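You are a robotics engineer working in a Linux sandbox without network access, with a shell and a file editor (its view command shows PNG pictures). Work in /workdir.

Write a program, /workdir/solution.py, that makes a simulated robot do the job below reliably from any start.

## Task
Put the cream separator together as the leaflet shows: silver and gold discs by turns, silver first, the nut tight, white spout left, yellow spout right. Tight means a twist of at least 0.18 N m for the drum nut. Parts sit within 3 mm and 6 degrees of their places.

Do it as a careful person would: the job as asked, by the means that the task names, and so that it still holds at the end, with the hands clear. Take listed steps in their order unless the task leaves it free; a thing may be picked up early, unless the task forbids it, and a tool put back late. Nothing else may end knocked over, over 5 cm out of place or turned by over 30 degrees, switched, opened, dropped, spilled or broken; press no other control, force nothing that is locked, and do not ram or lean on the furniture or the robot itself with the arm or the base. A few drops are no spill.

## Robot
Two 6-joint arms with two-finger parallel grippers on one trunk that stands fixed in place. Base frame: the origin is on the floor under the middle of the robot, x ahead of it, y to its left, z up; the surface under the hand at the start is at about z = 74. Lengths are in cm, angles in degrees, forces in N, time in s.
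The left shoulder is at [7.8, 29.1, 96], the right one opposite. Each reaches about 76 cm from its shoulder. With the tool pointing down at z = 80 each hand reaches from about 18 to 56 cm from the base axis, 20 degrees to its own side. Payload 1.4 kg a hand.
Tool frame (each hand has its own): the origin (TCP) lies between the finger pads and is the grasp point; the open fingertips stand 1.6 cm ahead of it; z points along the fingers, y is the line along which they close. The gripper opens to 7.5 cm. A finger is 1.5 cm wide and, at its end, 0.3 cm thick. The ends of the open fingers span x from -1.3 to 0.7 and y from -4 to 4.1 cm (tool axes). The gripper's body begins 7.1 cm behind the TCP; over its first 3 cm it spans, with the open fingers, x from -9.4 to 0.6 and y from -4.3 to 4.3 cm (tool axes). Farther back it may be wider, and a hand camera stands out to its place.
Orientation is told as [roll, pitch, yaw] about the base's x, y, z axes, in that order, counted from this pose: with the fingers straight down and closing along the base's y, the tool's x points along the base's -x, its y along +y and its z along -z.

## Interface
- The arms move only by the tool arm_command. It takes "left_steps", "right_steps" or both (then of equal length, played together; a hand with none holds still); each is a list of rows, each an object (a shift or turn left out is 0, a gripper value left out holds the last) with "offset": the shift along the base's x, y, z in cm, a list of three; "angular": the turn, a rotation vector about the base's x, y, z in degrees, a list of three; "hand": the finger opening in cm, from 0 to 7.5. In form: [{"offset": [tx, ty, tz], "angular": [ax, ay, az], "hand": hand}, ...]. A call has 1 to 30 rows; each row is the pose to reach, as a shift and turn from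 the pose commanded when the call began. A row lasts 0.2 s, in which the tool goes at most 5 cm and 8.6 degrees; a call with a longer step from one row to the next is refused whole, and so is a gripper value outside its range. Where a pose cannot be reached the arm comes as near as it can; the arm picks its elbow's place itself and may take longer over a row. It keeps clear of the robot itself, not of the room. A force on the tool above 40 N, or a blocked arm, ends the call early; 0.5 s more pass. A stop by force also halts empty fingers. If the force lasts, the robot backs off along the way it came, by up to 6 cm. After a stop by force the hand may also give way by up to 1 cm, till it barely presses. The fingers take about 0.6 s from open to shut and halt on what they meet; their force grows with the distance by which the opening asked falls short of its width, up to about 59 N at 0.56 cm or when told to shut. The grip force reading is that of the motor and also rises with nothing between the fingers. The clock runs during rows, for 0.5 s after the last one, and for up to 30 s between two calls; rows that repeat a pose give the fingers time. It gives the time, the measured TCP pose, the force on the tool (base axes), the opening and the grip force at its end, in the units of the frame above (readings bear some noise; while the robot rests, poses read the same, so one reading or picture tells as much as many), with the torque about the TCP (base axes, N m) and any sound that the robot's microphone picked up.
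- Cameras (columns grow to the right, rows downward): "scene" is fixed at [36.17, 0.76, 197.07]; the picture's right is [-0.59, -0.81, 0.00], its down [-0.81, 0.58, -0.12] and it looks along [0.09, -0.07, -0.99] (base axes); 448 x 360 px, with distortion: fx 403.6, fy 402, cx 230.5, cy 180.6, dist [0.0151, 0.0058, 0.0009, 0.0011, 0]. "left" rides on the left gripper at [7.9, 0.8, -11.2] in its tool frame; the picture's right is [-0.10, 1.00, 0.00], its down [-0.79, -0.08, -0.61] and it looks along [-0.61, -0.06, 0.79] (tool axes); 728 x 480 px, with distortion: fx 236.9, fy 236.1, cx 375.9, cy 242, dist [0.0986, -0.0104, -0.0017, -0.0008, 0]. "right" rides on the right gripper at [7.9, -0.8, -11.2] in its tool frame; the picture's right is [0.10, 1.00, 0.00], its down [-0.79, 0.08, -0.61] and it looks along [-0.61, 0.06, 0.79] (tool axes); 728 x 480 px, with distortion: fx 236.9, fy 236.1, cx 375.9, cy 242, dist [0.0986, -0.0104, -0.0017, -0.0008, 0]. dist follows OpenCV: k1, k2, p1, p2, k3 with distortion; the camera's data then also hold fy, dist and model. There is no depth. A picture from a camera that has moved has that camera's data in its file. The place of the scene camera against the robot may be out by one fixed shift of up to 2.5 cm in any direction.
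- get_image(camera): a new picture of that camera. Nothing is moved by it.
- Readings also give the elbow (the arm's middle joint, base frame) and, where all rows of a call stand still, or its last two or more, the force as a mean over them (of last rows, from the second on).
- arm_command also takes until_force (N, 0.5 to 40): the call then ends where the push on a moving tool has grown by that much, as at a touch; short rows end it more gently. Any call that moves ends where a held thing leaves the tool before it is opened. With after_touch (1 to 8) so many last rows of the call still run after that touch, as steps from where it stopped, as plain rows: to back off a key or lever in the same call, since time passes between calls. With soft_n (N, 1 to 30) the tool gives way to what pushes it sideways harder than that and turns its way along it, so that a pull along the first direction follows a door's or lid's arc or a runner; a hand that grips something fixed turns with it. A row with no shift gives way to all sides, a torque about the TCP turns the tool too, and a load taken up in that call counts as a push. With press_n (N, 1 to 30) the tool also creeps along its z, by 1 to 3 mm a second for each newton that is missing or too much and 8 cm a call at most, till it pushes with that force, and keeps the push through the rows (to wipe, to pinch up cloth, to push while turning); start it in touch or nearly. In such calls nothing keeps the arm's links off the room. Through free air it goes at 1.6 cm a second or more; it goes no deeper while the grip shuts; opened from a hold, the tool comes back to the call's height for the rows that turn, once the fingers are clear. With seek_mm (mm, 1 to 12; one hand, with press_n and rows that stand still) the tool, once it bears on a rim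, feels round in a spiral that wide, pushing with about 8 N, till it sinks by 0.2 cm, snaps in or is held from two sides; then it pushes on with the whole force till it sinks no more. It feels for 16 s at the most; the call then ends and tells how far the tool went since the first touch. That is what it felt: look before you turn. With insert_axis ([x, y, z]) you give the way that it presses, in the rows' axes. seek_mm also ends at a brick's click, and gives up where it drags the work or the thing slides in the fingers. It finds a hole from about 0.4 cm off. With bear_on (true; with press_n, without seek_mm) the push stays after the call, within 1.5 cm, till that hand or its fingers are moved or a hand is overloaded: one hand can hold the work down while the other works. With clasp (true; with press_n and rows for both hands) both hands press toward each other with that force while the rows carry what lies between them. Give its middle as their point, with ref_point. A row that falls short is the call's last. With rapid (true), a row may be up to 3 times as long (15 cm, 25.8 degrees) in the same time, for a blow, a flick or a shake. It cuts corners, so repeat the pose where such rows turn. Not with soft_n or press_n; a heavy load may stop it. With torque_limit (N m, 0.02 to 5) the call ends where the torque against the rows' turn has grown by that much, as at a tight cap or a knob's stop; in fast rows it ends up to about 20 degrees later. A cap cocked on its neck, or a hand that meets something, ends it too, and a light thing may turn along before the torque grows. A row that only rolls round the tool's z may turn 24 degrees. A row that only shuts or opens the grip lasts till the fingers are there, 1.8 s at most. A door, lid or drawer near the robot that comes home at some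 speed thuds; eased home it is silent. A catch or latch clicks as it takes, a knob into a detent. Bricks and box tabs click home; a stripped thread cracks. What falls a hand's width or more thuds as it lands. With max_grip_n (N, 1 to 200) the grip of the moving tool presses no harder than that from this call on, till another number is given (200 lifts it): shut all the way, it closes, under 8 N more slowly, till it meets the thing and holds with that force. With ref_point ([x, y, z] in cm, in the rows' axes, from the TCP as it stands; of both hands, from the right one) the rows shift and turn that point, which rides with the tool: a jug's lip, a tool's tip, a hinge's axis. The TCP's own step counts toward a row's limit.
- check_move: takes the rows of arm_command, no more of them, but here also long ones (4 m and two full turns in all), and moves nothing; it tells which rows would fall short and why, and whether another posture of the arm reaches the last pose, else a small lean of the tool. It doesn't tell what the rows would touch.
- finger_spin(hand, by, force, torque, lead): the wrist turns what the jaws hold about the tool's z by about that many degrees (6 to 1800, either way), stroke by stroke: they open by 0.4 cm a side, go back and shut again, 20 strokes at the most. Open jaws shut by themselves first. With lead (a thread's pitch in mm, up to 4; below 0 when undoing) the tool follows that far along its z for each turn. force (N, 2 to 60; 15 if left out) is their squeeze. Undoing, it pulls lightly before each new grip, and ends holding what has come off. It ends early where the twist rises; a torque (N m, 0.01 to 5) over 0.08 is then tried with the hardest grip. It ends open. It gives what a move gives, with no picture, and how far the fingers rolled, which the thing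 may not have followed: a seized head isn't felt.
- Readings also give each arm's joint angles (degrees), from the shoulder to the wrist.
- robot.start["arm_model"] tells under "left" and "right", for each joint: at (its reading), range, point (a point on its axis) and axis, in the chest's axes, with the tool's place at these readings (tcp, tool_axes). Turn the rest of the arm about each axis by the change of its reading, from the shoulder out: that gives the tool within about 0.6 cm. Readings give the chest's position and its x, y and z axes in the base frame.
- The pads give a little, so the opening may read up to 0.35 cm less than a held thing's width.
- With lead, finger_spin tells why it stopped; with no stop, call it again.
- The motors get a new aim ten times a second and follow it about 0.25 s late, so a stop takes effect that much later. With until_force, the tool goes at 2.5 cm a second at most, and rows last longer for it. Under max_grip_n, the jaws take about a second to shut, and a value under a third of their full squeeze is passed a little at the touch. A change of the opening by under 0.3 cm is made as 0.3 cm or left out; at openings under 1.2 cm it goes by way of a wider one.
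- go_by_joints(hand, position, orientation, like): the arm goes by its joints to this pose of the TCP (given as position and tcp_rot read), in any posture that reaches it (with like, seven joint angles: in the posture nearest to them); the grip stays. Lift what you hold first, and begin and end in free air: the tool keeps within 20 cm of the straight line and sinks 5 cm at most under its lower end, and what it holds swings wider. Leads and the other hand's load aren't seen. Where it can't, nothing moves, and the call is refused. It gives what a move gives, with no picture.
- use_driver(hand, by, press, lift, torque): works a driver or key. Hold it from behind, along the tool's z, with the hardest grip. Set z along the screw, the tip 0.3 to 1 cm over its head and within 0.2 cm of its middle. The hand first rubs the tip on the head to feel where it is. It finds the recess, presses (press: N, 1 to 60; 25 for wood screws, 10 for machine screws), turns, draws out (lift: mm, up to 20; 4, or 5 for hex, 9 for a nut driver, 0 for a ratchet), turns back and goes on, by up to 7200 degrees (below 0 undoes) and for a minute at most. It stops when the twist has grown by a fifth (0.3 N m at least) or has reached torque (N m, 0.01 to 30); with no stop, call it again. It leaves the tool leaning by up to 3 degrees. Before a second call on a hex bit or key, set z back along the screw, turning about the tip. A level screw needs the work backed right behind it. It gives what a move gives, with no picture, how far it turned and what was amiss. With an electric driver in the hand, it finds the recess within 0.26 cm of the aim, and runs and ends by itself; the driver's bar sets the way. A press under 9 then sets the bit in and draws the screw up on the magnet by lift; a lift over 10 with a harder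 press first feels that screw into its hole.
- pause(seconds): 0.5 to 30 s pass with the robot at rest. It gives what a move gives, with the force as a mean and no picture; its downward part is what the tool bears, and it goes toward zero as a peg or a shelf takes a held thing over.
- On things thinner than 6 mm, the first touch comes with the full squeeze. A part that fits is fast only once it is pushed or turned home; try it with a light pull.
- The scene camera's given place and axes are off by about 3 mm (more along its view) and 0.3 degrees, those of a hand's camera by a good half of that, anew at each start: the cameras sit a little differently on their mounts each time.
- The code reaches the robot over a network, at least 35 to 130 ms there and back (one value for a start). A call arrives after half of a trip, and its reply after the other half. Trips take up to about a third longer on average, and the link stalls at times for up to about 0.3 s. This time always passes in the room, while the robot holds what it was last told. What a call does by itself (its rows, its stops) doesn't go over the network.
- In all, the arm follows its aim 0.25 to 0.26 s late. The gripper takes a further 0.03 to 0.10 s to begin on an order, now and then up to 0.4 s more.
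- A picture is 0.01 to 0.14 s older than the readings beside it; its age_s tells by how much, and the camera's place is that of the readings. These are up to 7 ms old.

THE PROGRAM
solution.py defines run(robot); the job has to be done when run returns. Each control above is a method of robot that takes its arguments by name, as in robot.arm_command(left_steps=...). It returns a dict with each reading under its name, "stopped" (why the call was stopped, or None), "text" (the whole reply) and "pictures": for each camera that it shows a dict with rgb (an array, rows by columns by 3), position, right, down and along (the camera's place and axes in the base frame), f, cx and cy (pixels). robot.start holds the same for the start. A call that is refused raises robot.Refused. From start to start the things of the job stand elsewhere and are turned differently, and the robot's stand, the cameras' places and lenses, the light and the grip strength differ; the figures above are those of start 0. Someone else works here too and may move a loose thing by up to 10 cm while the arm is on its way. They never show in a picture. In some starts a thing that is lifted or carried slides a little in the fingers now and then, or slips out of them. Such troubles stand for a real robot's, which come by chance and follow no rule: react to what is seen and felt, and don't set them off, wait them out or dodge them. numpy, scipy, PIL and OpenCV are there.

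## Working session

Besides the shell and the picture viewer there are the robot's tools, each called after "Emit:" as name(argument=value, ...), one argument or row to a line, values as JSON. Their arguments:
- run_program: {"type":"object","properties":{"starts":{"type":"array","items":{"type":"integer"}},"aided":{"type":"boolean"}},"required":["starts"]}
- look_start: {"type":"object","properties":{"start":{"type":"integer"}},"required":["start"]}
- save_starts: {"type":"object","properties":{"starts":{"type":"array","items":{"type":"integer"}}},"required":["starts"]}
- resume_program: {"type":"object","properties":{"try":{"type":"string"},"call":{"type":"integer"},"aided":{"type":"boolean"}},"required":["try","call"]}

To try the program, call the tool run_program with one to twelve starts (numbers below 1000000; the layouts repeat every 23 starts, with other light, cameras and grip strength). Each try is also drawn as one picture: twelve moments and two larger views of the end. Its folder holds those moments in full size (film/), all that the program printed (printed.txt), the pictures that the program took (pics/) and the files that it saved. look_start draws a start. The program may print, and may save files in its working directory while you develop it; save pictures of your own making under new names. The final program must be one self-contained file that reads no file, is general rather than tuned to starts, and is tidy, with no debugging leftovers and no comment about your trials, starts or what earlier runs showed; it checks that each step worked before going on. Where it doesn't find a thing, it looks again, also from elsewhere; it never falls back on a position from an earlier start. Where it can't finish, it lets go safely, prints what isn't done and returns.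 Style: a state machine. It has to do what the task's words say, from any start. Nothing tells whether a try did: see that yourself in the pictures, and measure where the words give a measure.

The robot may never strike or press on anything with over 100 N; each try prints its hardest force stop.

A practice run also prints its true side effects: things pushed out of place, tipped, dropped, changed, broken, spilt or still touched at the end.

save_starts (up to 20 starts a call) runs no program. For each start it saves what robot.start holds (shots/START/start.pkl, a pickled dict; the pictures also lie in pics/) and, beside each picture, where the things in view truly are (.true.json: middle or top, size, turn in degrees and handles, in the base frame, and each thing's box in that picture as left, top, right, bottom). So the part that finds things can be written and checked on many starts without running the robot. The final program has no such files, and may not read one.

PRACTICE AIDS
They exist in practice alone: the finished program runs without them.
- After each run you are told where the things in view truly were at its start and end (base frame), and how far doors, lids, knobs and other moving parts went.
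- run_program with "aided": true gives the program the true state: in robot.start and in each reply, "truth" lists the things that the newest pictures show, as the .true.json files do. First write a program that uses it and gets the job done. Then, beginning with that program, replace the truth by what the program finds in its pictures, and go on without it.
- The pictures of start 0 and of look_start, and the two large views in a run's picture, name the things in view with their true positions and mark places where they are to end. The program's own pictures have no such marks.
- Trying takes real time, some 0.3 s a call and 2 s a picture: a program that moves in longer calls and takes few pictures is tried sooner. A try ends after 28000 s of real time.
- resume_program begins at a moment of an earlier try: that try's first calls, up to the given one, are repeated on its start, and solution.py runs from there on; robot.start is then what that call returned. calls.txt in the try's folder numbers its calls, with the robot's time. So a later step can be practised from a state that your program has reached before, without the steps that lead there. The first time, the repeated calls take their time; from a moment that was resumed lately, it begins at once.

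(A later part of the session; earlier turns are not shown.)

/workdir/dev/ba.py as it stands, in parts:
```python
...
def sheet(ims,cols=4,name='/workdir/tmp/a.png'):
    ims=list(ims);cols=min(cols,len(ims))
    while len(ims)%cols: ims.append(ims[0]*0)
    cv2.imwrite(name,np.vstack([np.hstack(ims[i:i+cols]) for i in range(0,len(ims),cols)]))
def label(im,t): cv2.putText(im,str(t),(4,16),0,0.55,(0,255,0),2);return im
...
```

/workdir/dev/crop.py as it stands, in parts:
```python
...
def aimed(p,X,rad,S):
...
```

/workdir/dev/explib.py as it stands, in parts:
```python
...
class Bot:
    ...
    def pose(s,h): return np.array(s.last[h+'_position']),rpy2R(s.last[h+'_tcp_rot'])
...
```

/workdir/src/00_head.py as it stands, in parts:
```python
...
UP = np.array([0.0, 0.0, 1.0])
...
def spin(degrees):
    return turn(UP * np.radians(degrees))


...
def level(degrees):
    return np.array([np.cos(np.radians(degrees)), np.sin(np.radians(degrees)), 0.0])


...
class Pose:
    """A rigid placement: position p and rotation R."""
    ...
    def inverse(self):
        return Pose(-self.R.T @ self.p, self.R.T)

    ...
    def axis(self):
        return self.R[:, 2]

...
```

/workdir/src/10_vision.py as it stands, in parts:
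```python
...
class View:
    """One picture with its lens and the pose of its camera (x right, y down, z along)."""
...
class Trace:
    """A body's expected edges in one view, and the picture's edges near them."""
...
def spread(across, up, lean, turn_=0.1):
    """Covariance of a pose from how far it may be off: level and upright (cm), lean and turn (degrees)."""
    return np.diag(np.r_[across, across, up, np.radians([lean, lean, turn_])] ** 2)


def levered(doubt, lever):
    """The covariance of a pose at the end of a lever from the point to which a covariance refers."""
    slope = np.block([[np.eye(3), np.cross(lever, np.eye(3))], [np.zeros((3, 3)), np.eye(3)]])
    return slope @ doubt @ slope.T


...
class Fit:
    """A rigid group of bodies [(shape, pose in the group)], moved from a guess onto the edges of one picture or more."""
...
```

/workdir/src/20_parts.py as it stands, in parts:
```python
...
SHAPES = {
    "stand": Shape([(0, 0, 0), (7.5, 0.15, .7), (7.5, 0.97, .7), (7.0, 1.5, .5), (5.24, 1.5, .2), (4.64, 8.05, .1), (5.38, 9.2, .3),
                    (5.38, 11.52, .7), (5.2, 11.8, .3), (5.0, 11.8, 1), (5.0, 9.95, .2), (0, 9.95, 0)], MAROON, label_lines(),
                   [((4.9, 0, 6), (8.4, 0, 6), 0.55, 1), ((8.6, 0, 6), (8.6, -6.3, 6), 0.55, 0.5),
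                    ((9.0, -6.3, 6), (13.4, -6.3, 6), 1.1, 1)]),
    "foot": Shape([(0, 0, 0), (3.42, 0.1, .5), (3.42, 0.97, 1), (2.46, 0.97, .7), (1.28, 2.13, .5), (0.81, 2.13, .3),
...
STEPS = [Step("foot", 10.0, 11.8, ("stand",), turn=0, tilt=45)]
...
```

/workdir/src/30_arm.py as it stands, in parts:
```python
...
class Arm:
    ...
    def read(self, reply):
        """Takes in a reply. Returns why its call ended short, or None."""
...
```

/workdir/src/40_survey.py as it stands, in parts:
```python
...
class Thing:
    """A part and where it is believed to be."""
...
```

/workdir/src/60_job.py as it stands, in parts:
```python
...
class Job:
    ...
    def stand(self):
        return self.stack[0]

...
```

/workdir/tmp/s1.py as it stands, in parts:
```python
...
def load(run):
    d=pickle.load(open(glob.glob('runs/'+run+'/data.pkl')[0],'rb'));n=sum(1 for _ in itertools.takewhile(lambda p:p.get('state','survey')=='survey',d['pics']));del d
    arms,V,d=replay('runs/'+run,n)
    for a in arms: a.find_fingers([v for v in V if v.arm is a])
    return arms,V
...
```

```bash
cd /workdir; cat dev/lib.py; cat tmp/l2.py; ls runs/052_start104/pics | head -5; ls runs/052_start104 | grep -c ck_; ls -la runs/052_start1*/data.pkl; ls -la --time-style=full-iso runs/052_start1*/solution.py runs/052_start1*/log.txt | cut -c30-
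```

```text
import pickle,json,sys,glob,time,os
for f in sorted(glob.glob('/workdir/src/*.py')): exec(compile(open(f).read(),f,'exec'))
np.set_printoptions(suppress=True,linewidth=200,precision=2)
NAMES={'cream separator stand':'stand','drum foot':'foot','silver cone disc':'silver','gold cone disc':'gold','blue neck disc':'neck','drum hood':'hood','white milk spout':'white','yellow cream spout':'yellow','float chamber':'chamber'}
def conv(t):
    k=NAMES[t['name']];p=np.array(t['centre'],float);p[2]=t['foot_top_z'][0];y=t['yaw']
    if k=='white': y+=180
    if k=='stand': y+=90
    if k in('white','yellow'): p-=3.85*level(y)
    if k=='stand': p-=3.0*level(y)
    return [k,Pose(p,spin(y)),t]
def truth(s):
    T={}
    for c in ['scene','left','right']:
        for t in json.load(open(f'/workdir/shots/{s}/pics/000_{c}.true.json'))['things']: T[tuple(t['centre'])]=t
    return [conv(t) for t in T.values()]
def loadviews(run):
    d=pickle.load(open(run+'/data.pkl','rb'));V=[]
    for p in d['pics']:
        h=p['cam'];v=View(p['pic'],h if h!='scene' else None,p['read'].get(h+'_grip_width'));v.hand=h;v.read=p['read'];v.given=v.pose;V.append(v)
    return V,d
def aimed(v,X,rad,S,traces=(),gam=0.7):
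    C=v.pose.p;d=np.array(X)-C;D=np.linalg.norm(d);z=d/D
    x=unit(np.cross(z,UP));y=np.cross(z,x)
    g=(np.arange(S)-S/2+.5)/(S/2)*rad/D;a,b=np.meshgrid(g,g)
    m=v.project(C+z+a[...,None]*x+b[...,None]*y).astype(np.float32)
    im=cv2.remap(v.rgb[:,:,::-1].copy(),m,None,cv2.INTER_CUBIC);im=(255*(im/255.)**gam).astype(np.uint8)
    for P in traces:
        c=(P-C)@np.array([x,y,z]).T;uv=c[:,:2]/c[:,2:]*D/rad*S/2+S/2-.5
        for u in uv: cv2.circle(im,(int(u[0]*8),int(u[1]*8)),7,(255,0,255),-1,cv2.LINE_AA,3)
    return im
def sheet(ims,cols=4,name='/workdir/tmp/a.png'):
    ims=list(ims);cols=min(cols,len(ims))
    while len(ims)%cols: ims.append(ims[0]*0)
    cv2.imwrite(name,np.vstack([np.hstack(ims[i:i+cols]) for i in range(0,len(ims),cols)]))
def label(im,t): cv2.putText(im,str(t),(4,16),0,0.5,(0,255,0),2);return im
def replay(run,n=None):
    d=pickle.load(open(run+'/data.pkl','rb'))
    class R: start=d['start']
    arms={h:Arm(R,h) for h in('left','right')};V=[]
    for p in d['pics'][:n]:
        if p['cam']=='scene': V.append(View(p['pic']));continue
        a=arms[p['cam']];R.get_image=staticmethod(lambda camera:{'pictures':{camera:p['pic']}});a.opening=p['read'][a.hand+'_grip_width'];a.q=a.joints(a.read_pose(p['read']));V.append(a.look());V[-1].read=p['read'];V[-1].truth=p['truth']
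    return list(arms.values()),V,d
_src=open('/workdir/src/40_survey.py').read()
_c=_src[_src.index('def calibrate'):_src.index('def refit')].replace('def calibrate','def anchored').replace("            add(columns_of[thing], np.eye(6)","""            if hasattr(thing,'true'):
                off[:2]=(thing.pose.p-thing.true.p)[:2];firm[:2]=.06**-2
                if thing.kind not in('gold','silver','hood','stand','foot'): firm[:3]=[10,10,1]
            elif thing.kind in('bowl','plug'): firm[2]=1
            add(columns_of[thing], np.eye(6)""")
exec(_c)
def attach(T,G):
    for t in T:
        g=min([g for g in G if g[0]==t.kind],key=lambda g:np.linalg.norm(g[1].p-t.pose.p),default=None)
        if g and np.linalg.norm(g[1].p-t.pose.p)<3 and angle_between(UP,t.pose.axis)<3: t.true=g[1]
def geofit(items,shape,fixed=(),blur=1.,free=0.):
    # items (view,pose,hiders); ties equal coordinates; per-item free shift with sd `free`
    pr=shape.profile;idx={};M=np.array([[idx.setdefault(('r',r),len(idx)),idx.setdefault(('z',z),len(idx))] for r,z,w in pr]);keys=list(idx);n=len(keys)
    H=np.diag([1e8 if k[1]==0 or k in fixed else 100. for k in keys]);g=np.zeros(n);ms=[]
    for v,P,hd in items:
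        t=Trace(v,shape,P,2.5*blur+.5,hd)
        if len(t.weights)<15: continue
        ms.append(t.hits()/t.weights.sum())
        G=np.zeros((len(t.weights),n));i0=np.floor(t.places).astype(int);u=t.places-i0;i1=(i0+1)%len(M)
        rad=unit(P.inverse()(t.points)*[1,1,0])@P.R.T;jr=(rad*t.slope).sum(1);jz=t.slope@P.axis;ar=np.arange(len(u))
        for ii,ww in((i0,1-u),(i1,u)): np.add.at(G,(ar,M[ii,0]),ww*jr);np.add.at(G,(ar,M[ii,1]),ww*jz)
        m,w=t.pull(np.zeros(len(u)),blur);w=w/np.maximum(t.weights,.05)*(t.weights>0)/blur**2;J=np.c_[G,t.slope];A=J.T@(J*w[:,None]);b=J.T@(w*m)
        K=A[:n,n:]@np.linalg.inv(A[n:,n:]+np.eye(3)/max(free,1e-4)**2);H+=A[:n,:n]-K@A[n:,:n];g+=b[:n]-K@b[n:]
    x=np.linalg.solve(H,g);pr=pr.copy();pr[:,:2]+=x[M];return Shape(pr,shape.colour),np.mean(ms)
def evidence(items,shape,px=45,pad=.5,zmin=-.7):
    r=np.arange(0.2,shape.radius+pad,1/px);z=np.arange(shape.height+pad,zmin,-1/px);r,z=np.meshgrid(r,z)
    acc=np.zeros(r.shape);cnt=np.zeros(r.shape)+3
    for v,P,*_ in items:
        gx,gy=(cv2.Sobel(v.tone,cv2.CV_32F,*d,scale=1.5/8) for d in((1,0),(0,1)))
        T=np.dstack([(gx*gx).sum(2),(gx*gy).sum(2),(gy*gy).sum(2)])/((v.tone[...,0]+.3)**2)[...,None]
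        wv=(15/np.linalg.norm(v.pose.p-P.p))**2
        for a in np.random.rand()+np.arange(0,6.28,.2):
            c,s=np.cos(a),np.sin(a);X=P(np.dstack([r*c,r*s,z])[::3,::3]);uv=v.project(X)
            t=v.project(X+P.R@[-.02*s,.02*c,0])-uv;t/=np.linalg.norm(t,axis=2,keepdims=True)+1e-9
            ok=v.sees(uv)
            if ok.mean()<.8: continue
            big=lambda m:cv2.warpAffine(m.astype(np.float32),np.array([[3,0,0],[0,3,0.]]),r.shape[::-1],borderMode=cv2.BORDER_REPLICATE)
            uv=big(uv);t=big(t);S=v.lookup(T,uv)
            gn=S[...,0]*t[...,1]**2-2*S[...,1]*t[...,0]*t[...,1]+S[...,2]*t[...,0]**2
            e=np.minimum(np.sqrt(np.maximum(2*gn-S[...,0]-S[...,2],0)),.25);ok=big(ok)
            acc+=wv*e*ok;cnt+=wv*ok
    e=(acc/cnt).astype(np.float32);e=e-0.7*cv2.GaussianBlur(e,(0,0),px/5);im=cv2.cvtColor((255*np.clip(e/e.max(),0,1)**.8).astype(np.uint8),cv2.COLOR_GRAY2BGR)
    f=lambda a,b:(int(round((a-.2)*px)),int(round((shape.height+pad-b)*px)))
    for a in np.arange(1,shape.radius+pad):
        for b in np.arange(0,shape.height+pad): cv2.circle(im,f(a,b),1,(0,200,0),-1)
    for a,b,w in shape.profile: cv2.circle(im,f(a,b),2,(255,0,255) if w else (255,128,0),-1)
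    return im
def padcat(ims):
    H=max(i.shape[0] for i in ims);return np.hstack([np.pad(i,((H-i.shape[0],0),(0,4),(0,0)),constant_values=60) for i in ims])
def rows(R,name='/workdir/tmp/a.png'):
    W=max(r.shape[1] for r in R);cv2.imwrite(name,np.vstack([np.pad(r,((0,0),(0,W-r.shape[1]),(0,0))) for r in R]))
def strip(V):
    for v in V:
        v.__dict__.pop('grain',None)
NAMES.update({'drum nut':'nut','red float':'float','milk tank':'bowl','milk stopper':'plug'})
def tthings(T):
    T=T['things'] if isinstance(T,dict) else T
    return [t for t in T or [] if t['name'] in NAMES]
def tbase(t,axis=UP):
    k=NAMES[t['name']];y=t['yaw']+{'white':180,'stand':90}.get(k,0);R=turn_onto(UP,axis)@spin(y)
    c=np.array(t['centre'],float)
    if t['tilt']==0: c[2]=(c[2]+np.mean(t['foot_top_z'])*2)/3
    return k,Pose(c-R@[{'white':3.85,'yellow':3.85,'stand':3.0}.get(k,0),0,t['size'][2]/2],R)
def closeups(*a): return list(stream(*a))
def stream(runs,states=None):
    for r in runs:
      for f in sorted(glob.glob(f'/workdir/runs/{r}*/data.pkl')):
        d=pickle.load(open(f,'rb'))
        for i,p in enumerate(d['pics']):
            if 'pose' not in p or p['state']=='survey' or (states and p['state'] not in states): continue
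            v=View(p['pic'],p['cam'],p['opening']);v.pose=Pose(*p['pose']);v.p=p;v.name=f.split('/')[3][:3]+f.split('/')[3][9:]+':%d'%i;yield v
def load_ck(run,n):
    class U(pickle.Unpickler):
        def persistent_load(s,i): return None if i=='robot' else globals()[i[2:]] if i[0]=='c' else (SHAPES if i[0]=='s' else HOLDERS)[i[2:]]
    return U(open(glob.glob(f'/workdir/runs/{run}*/ck_{n}.pkl')[0],'rb')).load()
def note(*a,level=0): print(*['%.2f'%x if isinstance(x,float) else x for x in a])
exec(open('/workdir/dev/lib.py').read())
J=load_ck('048_start18',568);d=pickle.load(open('runs/048_start18/data.pkl','rb'))
def views(a,b):
    V=[]
    for p in d['pics'][a:b]:
        v=View(p['pic'],p['cam'],p['opening']);v.pose=Pose(*p['pose']);V.append(v)
    return V
th=J.lost[0];print(th.pose.p);known=J.things()
a,b=int(sys.argv[1]),int(sys.argv[2]);V=views(a,b)
area=[(m-16,m+16) for m in th.pose.p[:2]] if b-a<6 else WORK_AREA
for ways in (standing,lying):
    t=time.time();F=find(V,'hood',known,ways('hood'),area);print(ways.__name__,[(f.pose(f.shape.middle),f.pose.axis,confirm(V,f,known)) for f in F],time.time()-t,flush=True)
if F and b-a<6:
    f=F[0];sheet([aimed(v,f.pose(f.shape.middle),8,320,[Trace(v,f.shape,f.pose,2).points]) for v in V],4)
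    J.lost=[];J.loose.append(f);t=time.time();print(J.choose(),time.time()-t);arm,_,g=J.plan
    print(arm.hand,J.step,J.axis.p,angle_between(-UP,g.axis),angle_between(-UP,(f.pose*g).axis))
000_left.json
000_left.png
000_right.json
000_right.png
000_scene.json
160
-rw-r--r-- 1 agent agent 208940032 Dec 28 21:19 runs/052_start103/data.pkl
-rw-r--r-- 1 agent agent 210245877 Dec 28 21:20 runs/052_start104/data.pkl
-rw-r--r-- 1 agent agent 227160431 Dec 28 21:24 runs/052_start106/data.pkl
-rw-r--r-- 1 agent agent 206820944 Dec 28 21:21 runs/052_start107/data.pkl
-rw-r--r-- 1 agent agent 200481895 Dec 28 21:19 runs/052_start108/data.pkl
-rw-r--r-- 1 agent agent 202783301 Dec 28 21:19 runs/052_start110/data.pkl
-rw-r--r-- 1 agent agent 214707542 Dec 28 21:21 runs/052_start111/data.pkl
-rw-r--r-- 1 agent agent 191974519 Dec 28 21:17 runs/052_start112/data.pkl
-rw-r--r-- 1 agent agent 213695602 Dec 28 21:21 runs/052_start113/data.pkl
-rw-r--r-- 1 agent agent 237746948 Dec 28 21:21 runs/052_start114/data.pkl
-rw-r--r-- 1 agent agent 200386182 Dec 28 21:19 runs/052_start115/data.pkl
79 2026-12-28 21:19:48.319530643 +0000 runs/052_start103/log.txt
25 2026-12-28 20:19:36.843208671 +0000 runs/052_start103/solution.py
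40 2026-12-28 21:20:54.827527801 +0000 runs/052_start104/log.txt
25 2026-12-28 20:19:56.006033425 +0000 runs/052_start104/solution.py
51 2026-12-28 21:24:02.923519766 +0000 runs/052_start106/log.txt
25 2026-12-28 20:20:14.105547930 +0000 runs/052_start106/solution.py
94 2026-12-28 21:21:07.747527249 +0000 runs/052_start107/log.txt
25 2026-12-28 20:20:12.713050086 +0000 runs/052_start107/solution.py
98 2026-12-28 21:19:17.439531962 +0000 runs/052_start108/log.txt
25 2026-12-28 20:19:36.016703139 +0000 runs/052_start108/solution.py
 0 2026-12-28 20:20:16.779683223 +0000 runs/052_start109/log.txt
25 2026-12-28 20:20:15.542895685 +0000 runs/052_start109/solution.py
95 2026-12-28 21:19:43.171530863 +0000 runs/052_start110/log.txt
25 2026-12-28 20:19:53.283921909 +0000 runs/052_start110/solution.py
70 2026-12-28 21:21:20.871526689 +0000 runs/052_start111/log.txt
25 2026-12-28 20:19:55.503998338 +0000 runs/052_start111/solution.py
42 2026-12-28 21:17:00.063537831 +0000 runs/052_start112/log.txt
25 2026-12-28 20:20:14.966259529 +0000 runs/052_start112/solution.py
19 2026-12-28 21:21:40.871525834 +0000 runs/052_start113/log.txt
25 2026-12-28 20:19:55.247398676 +0000 runs/052_start113/solution.py
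44 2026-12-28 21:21:41.667525800 +0000 runs/052_start114/log.txt
25 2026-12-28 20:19:37.559094053 +0000 runs/052_start114/solution.py
37 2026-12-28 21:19:41.859530919 +0000 runs/052_start115/log.txt
25 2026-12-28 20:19:37.238628757 +0000 runs/052_start115/solution.py
```

```bash
cd /workdir; cat > tmp/T052.py <<'E'
# stand(x,y,turn) | on-axis parts | white(x,y,t) | yellow | chamber float bowl plug
RAW={
103:((41.1,-9.0,-90),[(38.1,-9.0)]*3,(38.0,-5.1,-90),(37.9,-12.8,-90),(37.9,-9.0),(38.0,-9.0),(38.0,-9.0),(37.9,-9.0)),
104:((40.0,-9.4,-89),[(37.0,-9.5),(36.9,-9.4),(37.0,-9.5)],(36.7,-5.6,-89),(36.8,-13.3,-89),(36.8,-9.4),(36.8,-9.2),(36.7,-9.5),(36.6,-9.5)),
106:((37.6,-5.8,-91),[(34.6,-5.8)]*3,(34.6,-2.0,-91),(34.3,-9.7,-91),(34.3,-5.8),None,(34.3,-5.8),(34.2,-5.8)),
107:((40.2,-9.6,-93),[],(37.3,-5.5,-92),(37.1,-13.3,-92),(37.3,-9.5),(37.3,-9.4),(37.3,-9.4),(37.3,-9.4)),
108:((37.1,-5.3,-88),[(34.1,-5.4),(34.1,-5.5),(34.1,-5.4)],(34.0,-1.6,-88),(34.2,-9.4,-88),(34.0,-5.6),(34.0,-5.5),(33.9,-5.6),(33.9,-5.7)),
110:((37.3,-6.8,-91),[(34.3,-6.8),(34.3,-6.7),(34.3,-6.8)],(34.4,-2.9,-91),(34.3,-10.5,-91),(34.2,-6.7),(34.2,-6.6),(34.2,-6.6),(34.2,-6.7)),
111:((36.9,-5.7,-88),[(33.9,-5.8)]*3,(33.8,-2.1,-89),(33.9,-9.7,-89),(33.9,-5.8),(33.8,-5.8),(33.8,-5.8),(33.8,-5.8)),
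112:((38.0,-8.3,-90),[(35.0,-8.3),(34.9,-8.4),(35.0,-8.3)],(34.9,-4.6,-90),(34.9,-12.3,-89),(34.8,-8.5),(34.7,-8.4),(34.7,-8.5),(34.7,-8.5)),
113:((40.5,-8.5,-87),[(37.5,-8.6)]*3,(37.5,-4.7,-87),(37.8,-12.4,-87),(37.6,-8.5),(37.5,-8.4),(37.6,-8.5),(37.6,-8.5)),
114:((41.4,-9.0,-88),[(38.4,-9.1),(38.5,-9.1),(38.4,-9.1)],(38.3,-5.3,-88),(38.6,-13.0,-88),(38.4,-9.1),None,(38.4,-9.2),(38.4,-9.2)),
115:((40.7,-9.8,-88),[(37.7,-9.9),(37.8,-9.9),(37.7,-9.9)],(37.7,-6.0,-88),(37.9,-13.7,-88),(37.7,-9.9),None,(37.7,-9.9),(37.6,-9.9)),
}
def offsets(r):
    st,on,w,y,*rest=r
    ax=np.mean([np.array(st[:2])-3*level(st[2]+90)[:2]]+on,0)
    o={'white':np.array(w[:2])-3.85*level(w[2]+180)[:2]-ax,'yellow':np.array(y[:2])-3.85*level(y[2])[:2]-ax}
    o|={k:np.array(v)-ax for k,v in zip(('chamber','float','bowl','plug'),rest) if v}
    return o
TRUE={s:offsets(r) for s,r in RAW.items()}
E
cat > tmp/q1.py <<'E'
exec(open('/workdir/dev/lib.py').read());exec(open('tmp/T052.py').read())
import re,collections
E=collections.defaultdict(list)
for s,o in TRUE.items():
    print(s,' '.join('%s(%.2f %.2f)'%(k[:2],*v) for k,v in o.items()))
    L=open(f'runs/052_start{s}/log.txt').read()
    for k in o:
        E[k,'true'].append(np.r_[o[k],0])
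        for w in('lowered','placed'):
            m=[np.array(x.split(),float) for x in re.findall(w+' '+k+r' \[(.*?)\]',L)]
            for i,x in enumerate(m[-1:] if w=='lowered' else m[:2]): E[k,w+str(i)].append(x-np.r_[o[k],0])
for k,v in E.items(): print(k,np.mean(v,0),np.std(v,0))
E
python3 tmp/q1.py
# slim copies of the pictures of the upper parts
python3 - <<'E'
import pickle,glob
for f in sorted(glob.glob('/workdir/runs/052_start*/data.pkl')):
    d=pickle.load(open(f,'rb'))
    P=[dict(p,i=i) for i,p in enumerate(d['pics']) if p.get('n',0)>=14 and p['state'] in('line_up','lower','centre','check')]
    for p in P: p.pop('fits',None)
    pickle.dump(P,open('/workdir/tmp/up_%s.pkl'%f.split('/')[3][9:],'wb'));print(len(P),end=' ')
E
```

```text
103 wh(-0.10 0.05) ye(-0.20 0.05) ch(-0.20 0.00) fl(-0.10 0.00) bo(-0.10 0.00) pl(-0.20 0.00)
104 wh(-0.21 0.01) ye(-0.24 0.01) ch(-0.18 0.06) fl(-0.18 0.26) bo(-0.28 -0.04) pl(-0.38 -0.04)
106 wh(-0.07 -0.06) ye(-0.23 -0.06) ch(-0.30 -0.01) bo(-0.30 -0.01) pl(-0.40 -0.01)
107 wh(-0.04 0.10) ye(0.03 -0.01) ch(0.10 -0.06) fl(0.10 0.04) bo(0.10 0.04) pl(0.10 0.04)
108 wh(0.03 -0.02) ye(-0.03 -0.13) ch(-0.10 -0.17) fl(-0.10 -0.07) bo(-0.20 -0.17) pl(-0.20 -0.27)
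110 wh(0.03 0.01) ye(0.07 0.11) ch(-0.10 0.06) fl(-0.10 0.16) bo(-0.10 0.16) pl(-0.10 0.06)
111 wh(-0.03 -0.15) ye(-0.07 -0.05) ch(-0.00 0.00) fl(-0.10 0.00) bo(-0.10 0.00) pl(-0.10 0.00)
112 wh(-0.08 -0.12) ye(-0.14 -0.13) ch(-0.18 -0.18) fl(-0.27 -0.08) bo(-0.27 -0.18) pl(-0.27 -0.18)
113 wh(0.20 0.07) ye(0.10 0.06) ch(0.10 0.11) fl(-0.00 0.21) bo(0.10 0.11) pl(0.10 0.11)
114 wh(0.01 -0.05) ye(0.04 -0.05) ch(-0.03 0.00) bo(-0.03 -0.10) pl(-0.03 -0.10)
115 wh(0.11 0.05) ye(0.04 0.05) ch(-0.03 0.00) bo(-0.03 0.00) pl(-0.13 0.00)
('white', 'true') [-0.01 -0.01  0.  ] [0.1  0.08 0.  ]
('white', 'lowered0') [0.02 0.01 0.07] [0.07 0.05 0.08]
('white', 'placed0') [ 0.02  0.01 -0.07] [0.05 0.05 0.03]
('white', 'placed1') [ 0.01  0.02 -0.09] [0.07 0.04 0.05]
('yellow', 'true') [-0.06 -0.01  0.  ] [0.12 0.07 0.  ]
('yellow', 'lowered0') [0.08 0.   0.11] [0.1  0.07 0.04]
('yellow', 'placed0') [ 0.1   0.02 -0.03] [0.1  0.07 0.08]
('yellow', 'placed1') [ 0.14 -0.01 -0.16] [0.12 0.07 0.06]
('chamber', 'true') [-0.08 -0.02  0.  ] [0.12 0.09 0.  ]
('chamber', 'lowered0') [ 0.06 -0.03  0.06] [0.11 0.08 0.1 ]
('chamber', 'placed0') [ 0.08 -0.02 -0.04] [0.1  0.09 0.06]
('float', 'true') [-0.09  0.07  0.  ] [0.1  0.12 0.  ]
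('float', 'lowered0') [ 0.07 -0.09  0.13] [0.09 0.09 0.08]
('float', 'placed0') [ 0.06 -0.07  0.09] [0.09 0.09 0.05]
('bowl', 'true') [-0.11 -0.02  0.  ] [0.13 0.1  0.  ]
('bowl', 'lowered0') [0.09 0.01 0.2 ] [0.14 0.1  0.07]
('bowl', 'placed0') [0.11 0.01 0.01] [0.09 0.09 0.06]
('plug', 'true') [-0.15 -0.03  0.  ] [0.16 0.11 0.  ]
('plug', 'placed0') [0.17 0.05 0.01] [0.16 0.09 0.05]
('plug', 'placed1') [0.18 0.01 0.03] [0.15 0.09 0.04]
26 30 29 31 25 29 31 26 37 32 29 
```

```bash
cd /workdir; export OMP_NUM_THREADS=1 OPENBLAS_NUM_THREADS=1; cat > tmp/q2.py <<'E'
exec(open('/workdir/dev/lib.py').read());exec(open('tmp/T052.py').read())
import collections
SE={s.kind:s for s in STEPS}
def items(states=('check',)):
    for s in TRUE:
        for p in pickle.load(open(f'tmp/up_{s}.pkl','rb')):
            if p['state'] in states:
                v=View(p['pic'],p['cam'],p['opening']);v.pose=Pose(*p['pose'])
                T=[Thing(k,Pose(a,b)) for k,a,b in p['things'][-p['n']:]]
                st=T[0].pose
                for t in T:
                    if t.kind in TRUE[s]: t.pose=st*Pose(np.r_[TRUE[s][t.kind],SE[t.kind].seat],spin(t.pose.yaw-st.yaw))
                yield s,p,v,[t for t in T if t.kind not in('silver','gold','neck')]
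def stackfit(v,T,kinds,doubt,hid=()):
    back=T[0].pose.inverse();seen=[t for t in T if t.kind in kinds]
    mid=np.mean([t.pose(t.shape.middle) for t in seen],0)
    return Fit(v,[(t.shape,back*t.pose) for t in seen],T[0].pose,levered(doubt,T[0].pose.p-mid),[t.body for t in T if t not in seen]+list(hid))
if __name__=='__main__':
  E=collections.defaultdict(list)
  for s,p,v,T in items():
    top=T[-1]
    if top.kind in('float','plug'): continue
    for name,d0,d1 in(('cur',spread(.5,.2,.3),spread(.1,.4,2,4)),('wide',spread(.5,.4,1.5),spread(.1,.4,2,4)),('curC',spread(.5,.2,.3),spread(.2,.01,.05,4)),('wideC',spread(.5,.4,1.5),spread(.2,.01,.05,4))):
        f=stackfit(v,T,SE[top.kind].bases,d0)
        g=f.pose*T[0].pose.inverse()*top.pose
        h=Fit(v,[(top.shape,Pose())],g,d1,[t.body for t in T[:-1]],True)
        e=f.pose.inverse()*h.pose;t=T[0].pose.inverse()*top.pose
        k=sum(1 for q in E[top.kind,name,'who'] if q==s);E[top.kind,name,'who'].append(s)
        E[top.kind,name,k].append(np.r_[e.p-t.p,np.degrees(e.axis[:2]),np.degrees(f.pose.axis[:2]),h.match])
  for k,v in E.items():
    if k[2]!='who' and len(v)>3: print(k,np.mean(v,0),np.std(v,0)[:7])
E
python3 tmp/q2.py
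```

```text
('nut', 'cur', 0) [ 0.04 -0.01  0.    0.34 -0.47  0.24  0.35  0.72] [0.03 0.02 0.05 0.34 0.33 0.14 0.15]
('nut', 'wide', 0) [ 0.03 -0.03 -0.02  0.22 -1.06  0.42  0.89  0.72] [0.03 0.03 0.04 0.37 0.54 0.26 0.39]
('nut', 'curC', 0) [ 0.05 -0.02 -0.    0.   -0.    0.24  0.35  0.71] [0.04 0.05 0.   0.   0.   0.14 0.15]
('nut', 'wideC', 0) [ 0.03 -0.03 -0.    0.   -0.    0.42  0.89  0.69] [0.04 0.06 0.   0.   0.   0.26 0.39]
('white', 'cur', 0) [ 0.02  0.01 -0.07  0.44  0.05  0.09 -0.42  0.68] [0.05 0.04 0.03 0.17 0.18 0.18 0.27]
('white', 'wide', 0) [ 0.02  0.01 -0.07  0.43  0.12  0.11 -0.48  0.68] [0.05 0.04 0.03 0.18 0.22 0.22 0.32]
('white', 'curC', 0) [ 0.04  0.02 -0.    0.03  0.01  0.09 -0.42  0.66] [0.05 0.05 0.   0.01 0.01 0.18 0.27]
('white', 'wideC', 0) [ 0.04  0.02 -0.    0.03  0.01  0.11 -0.48  0.65] [0.05 0.05 0.   0.01 0.01 0.22 0.32]
('white', 'cur', 1) [ 0.    0.02 -0.08  0.51  0.04  0.03 -0.49  0.72] [0.04 0.04 0.04 0.21 0.15 0.08 0.16]
('white', 'wide', 1) [ 0.    0.01 -0.08  0.54  0.12  0.   -0.57  0.72] [0.04 0.04 0.04 0.18 0.16 0.2  0.19]
('white', 'curC', 1) [ 0.    0.02 -0.    0.01  0.    0.03 -0.49  0.7 ] [0.05 0.04 0.   0.   0.   0.08 0.16]
('white', 'wideC', 1) [ 0.    0.02 -0.    0.02  0.    0.   -0.57  0.7 ] [0.05 0.04 0.   0.   0.   0.2  0.19]
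('yellow', 'cur', 0) [ 0.09  0.01 -0.01  0.36  0.01  0.32 -0.53  0.66] [0.08 0.06 0.06 0.26 0.2  0.24 0.2 ]
('yellow', 'wide', 0) [ 0.1   0.03 -0.04  0.33  0.15  0.35 -0.67  0.66] [0.09 0.07 0.09 0.29 0.25 0.32 0.28]
('yellow', 'curC', 0) [ 0.12  0.01 -0.    0.01  0.    0.32 -0.53  0.65] [0.09 0.06 0.   0.01 0.01 0.24 0.2 ]
('yellow', 'wideC', 0) [ 0.12  0.03 -0.    0.01  0.01  0.35 -0.67  0.64] [0.1  0.06 0.01 0.01 0.01 0.32 0.28]
('yellow', 'cur', 1) [ 0.12 -0.02 -0.14  1.04  0.04  0.2  -0.41  0.73] [0.06 0.06 0.06 0.29 0.16 0.17 0.12]
('yellow', 'wide', 1) [ 0.12 -0.02 -0.13  0.88  0.17  0.36 -0.55  0.73] [0.07 0.06 0.06 0.38 0.17 0.4  0.16]
('yellow', 'curC', 1) [ 0.13 -0.03 -0.    0.01 -0.    0.2  -0.41  0.68] [0.09 0.07 0.   0.01 0.   0.17 0.12]
('yellow', 'wideC', 1) [ 0.12 -0.02 -0.    0.01  0.    0.36 -0.55  0.69] [0.1  0.06 0.   0.01 0.   0.4  0.16]
('chamber', 'cur', 0) [ 0.01 -0.02 -0.05  0.33  0.17  0.36 -0.57  0.72] [0.08 0.07 0.07 0.34 0.14 0.26 0.22]
('chamber', 'wide', 0) [-0.01 -0.01 -0.05  0.11  0.34  0.6  -0.74  0.72] [0.08 0.06 0.06 0.38 0.35 0.46 0.45]
('chamber', 'curC', 0) [-0.01 -0.02 -0.    0.03  0.01  0.36 -0.57  0.67] [0.07 0.07 0.01 0.05 0.03 0.26 0.22]
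('chamber', 'wideC', 0) [-0.03 -0.   -0.    0.04  0.02  0.6  -0.74  0.68] [0.07 0.06 0.01 0.07 0.04 0.46 0.45]
('bowl', 'cur', 0) [ 0.02  0.01  0.01  0.28 -0.33  0.29 -0.12  0.76] [0.04 0.03 0.11 0.11 0.26 0.19 0.18]
('bowl', 'wide', 0) [-0.02  0.01  0.09 -0.   -0.05  0.58 -0.4   0.76] [0.05 0.04 0.12 0.27 0.44 0.34 0.51]
('bowl', 'curC', 0) [ 0.05 -0.01 -0.    0.03 -0.05  0.29 -0.12  0.65] [0.03 0.08 0.01 0.02 0.03 0.19 0.18]
('bowl', 'wideC', 0) [ 0.01  0.05  0.01  0.03  0.    0.58 -0.4   0.61] [0.05 0.07 0.01 0.05 0.08 0.34 0.51]
```

```bash
cd /workdir; export OMP_NUM_THREADS=1 OPENBLAS_NUM_THREADS=1; cat > tmp/q3.py <<'E'
exec(open('tmp/q2.py').read().split("if __name__")[0])
ims=[]
for s,p,v,T in items(('check','centre')):
    if s==106 and (T[-1].kind=='yellow' and p['state']=='check' or p['held'] and p['held'][0]=='yellow'):
        hid=[]
        if p['held']:
            P=Pose(*p['tool'])*Pose(*p['held'][1:]);hid=[(SHAPES['yellow'],P)]
        f=stackfit(v,T,[t.kind for t in T if t.kind!='foot'],spread(.5,.4,1.5),hid)
        tr=[t.points for t in f.traces]+[Trace(v,*h,2).points for h in hid]
        ims.append(label(aimed(v,T[0].pose(UP*15),10,640,tr),'%s %s'%(p['i'],p['state'])))
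sheet(ims[1:3]+ims[3:],2)
E
python3 tmp/q3.py
```

```text
(no output)
```

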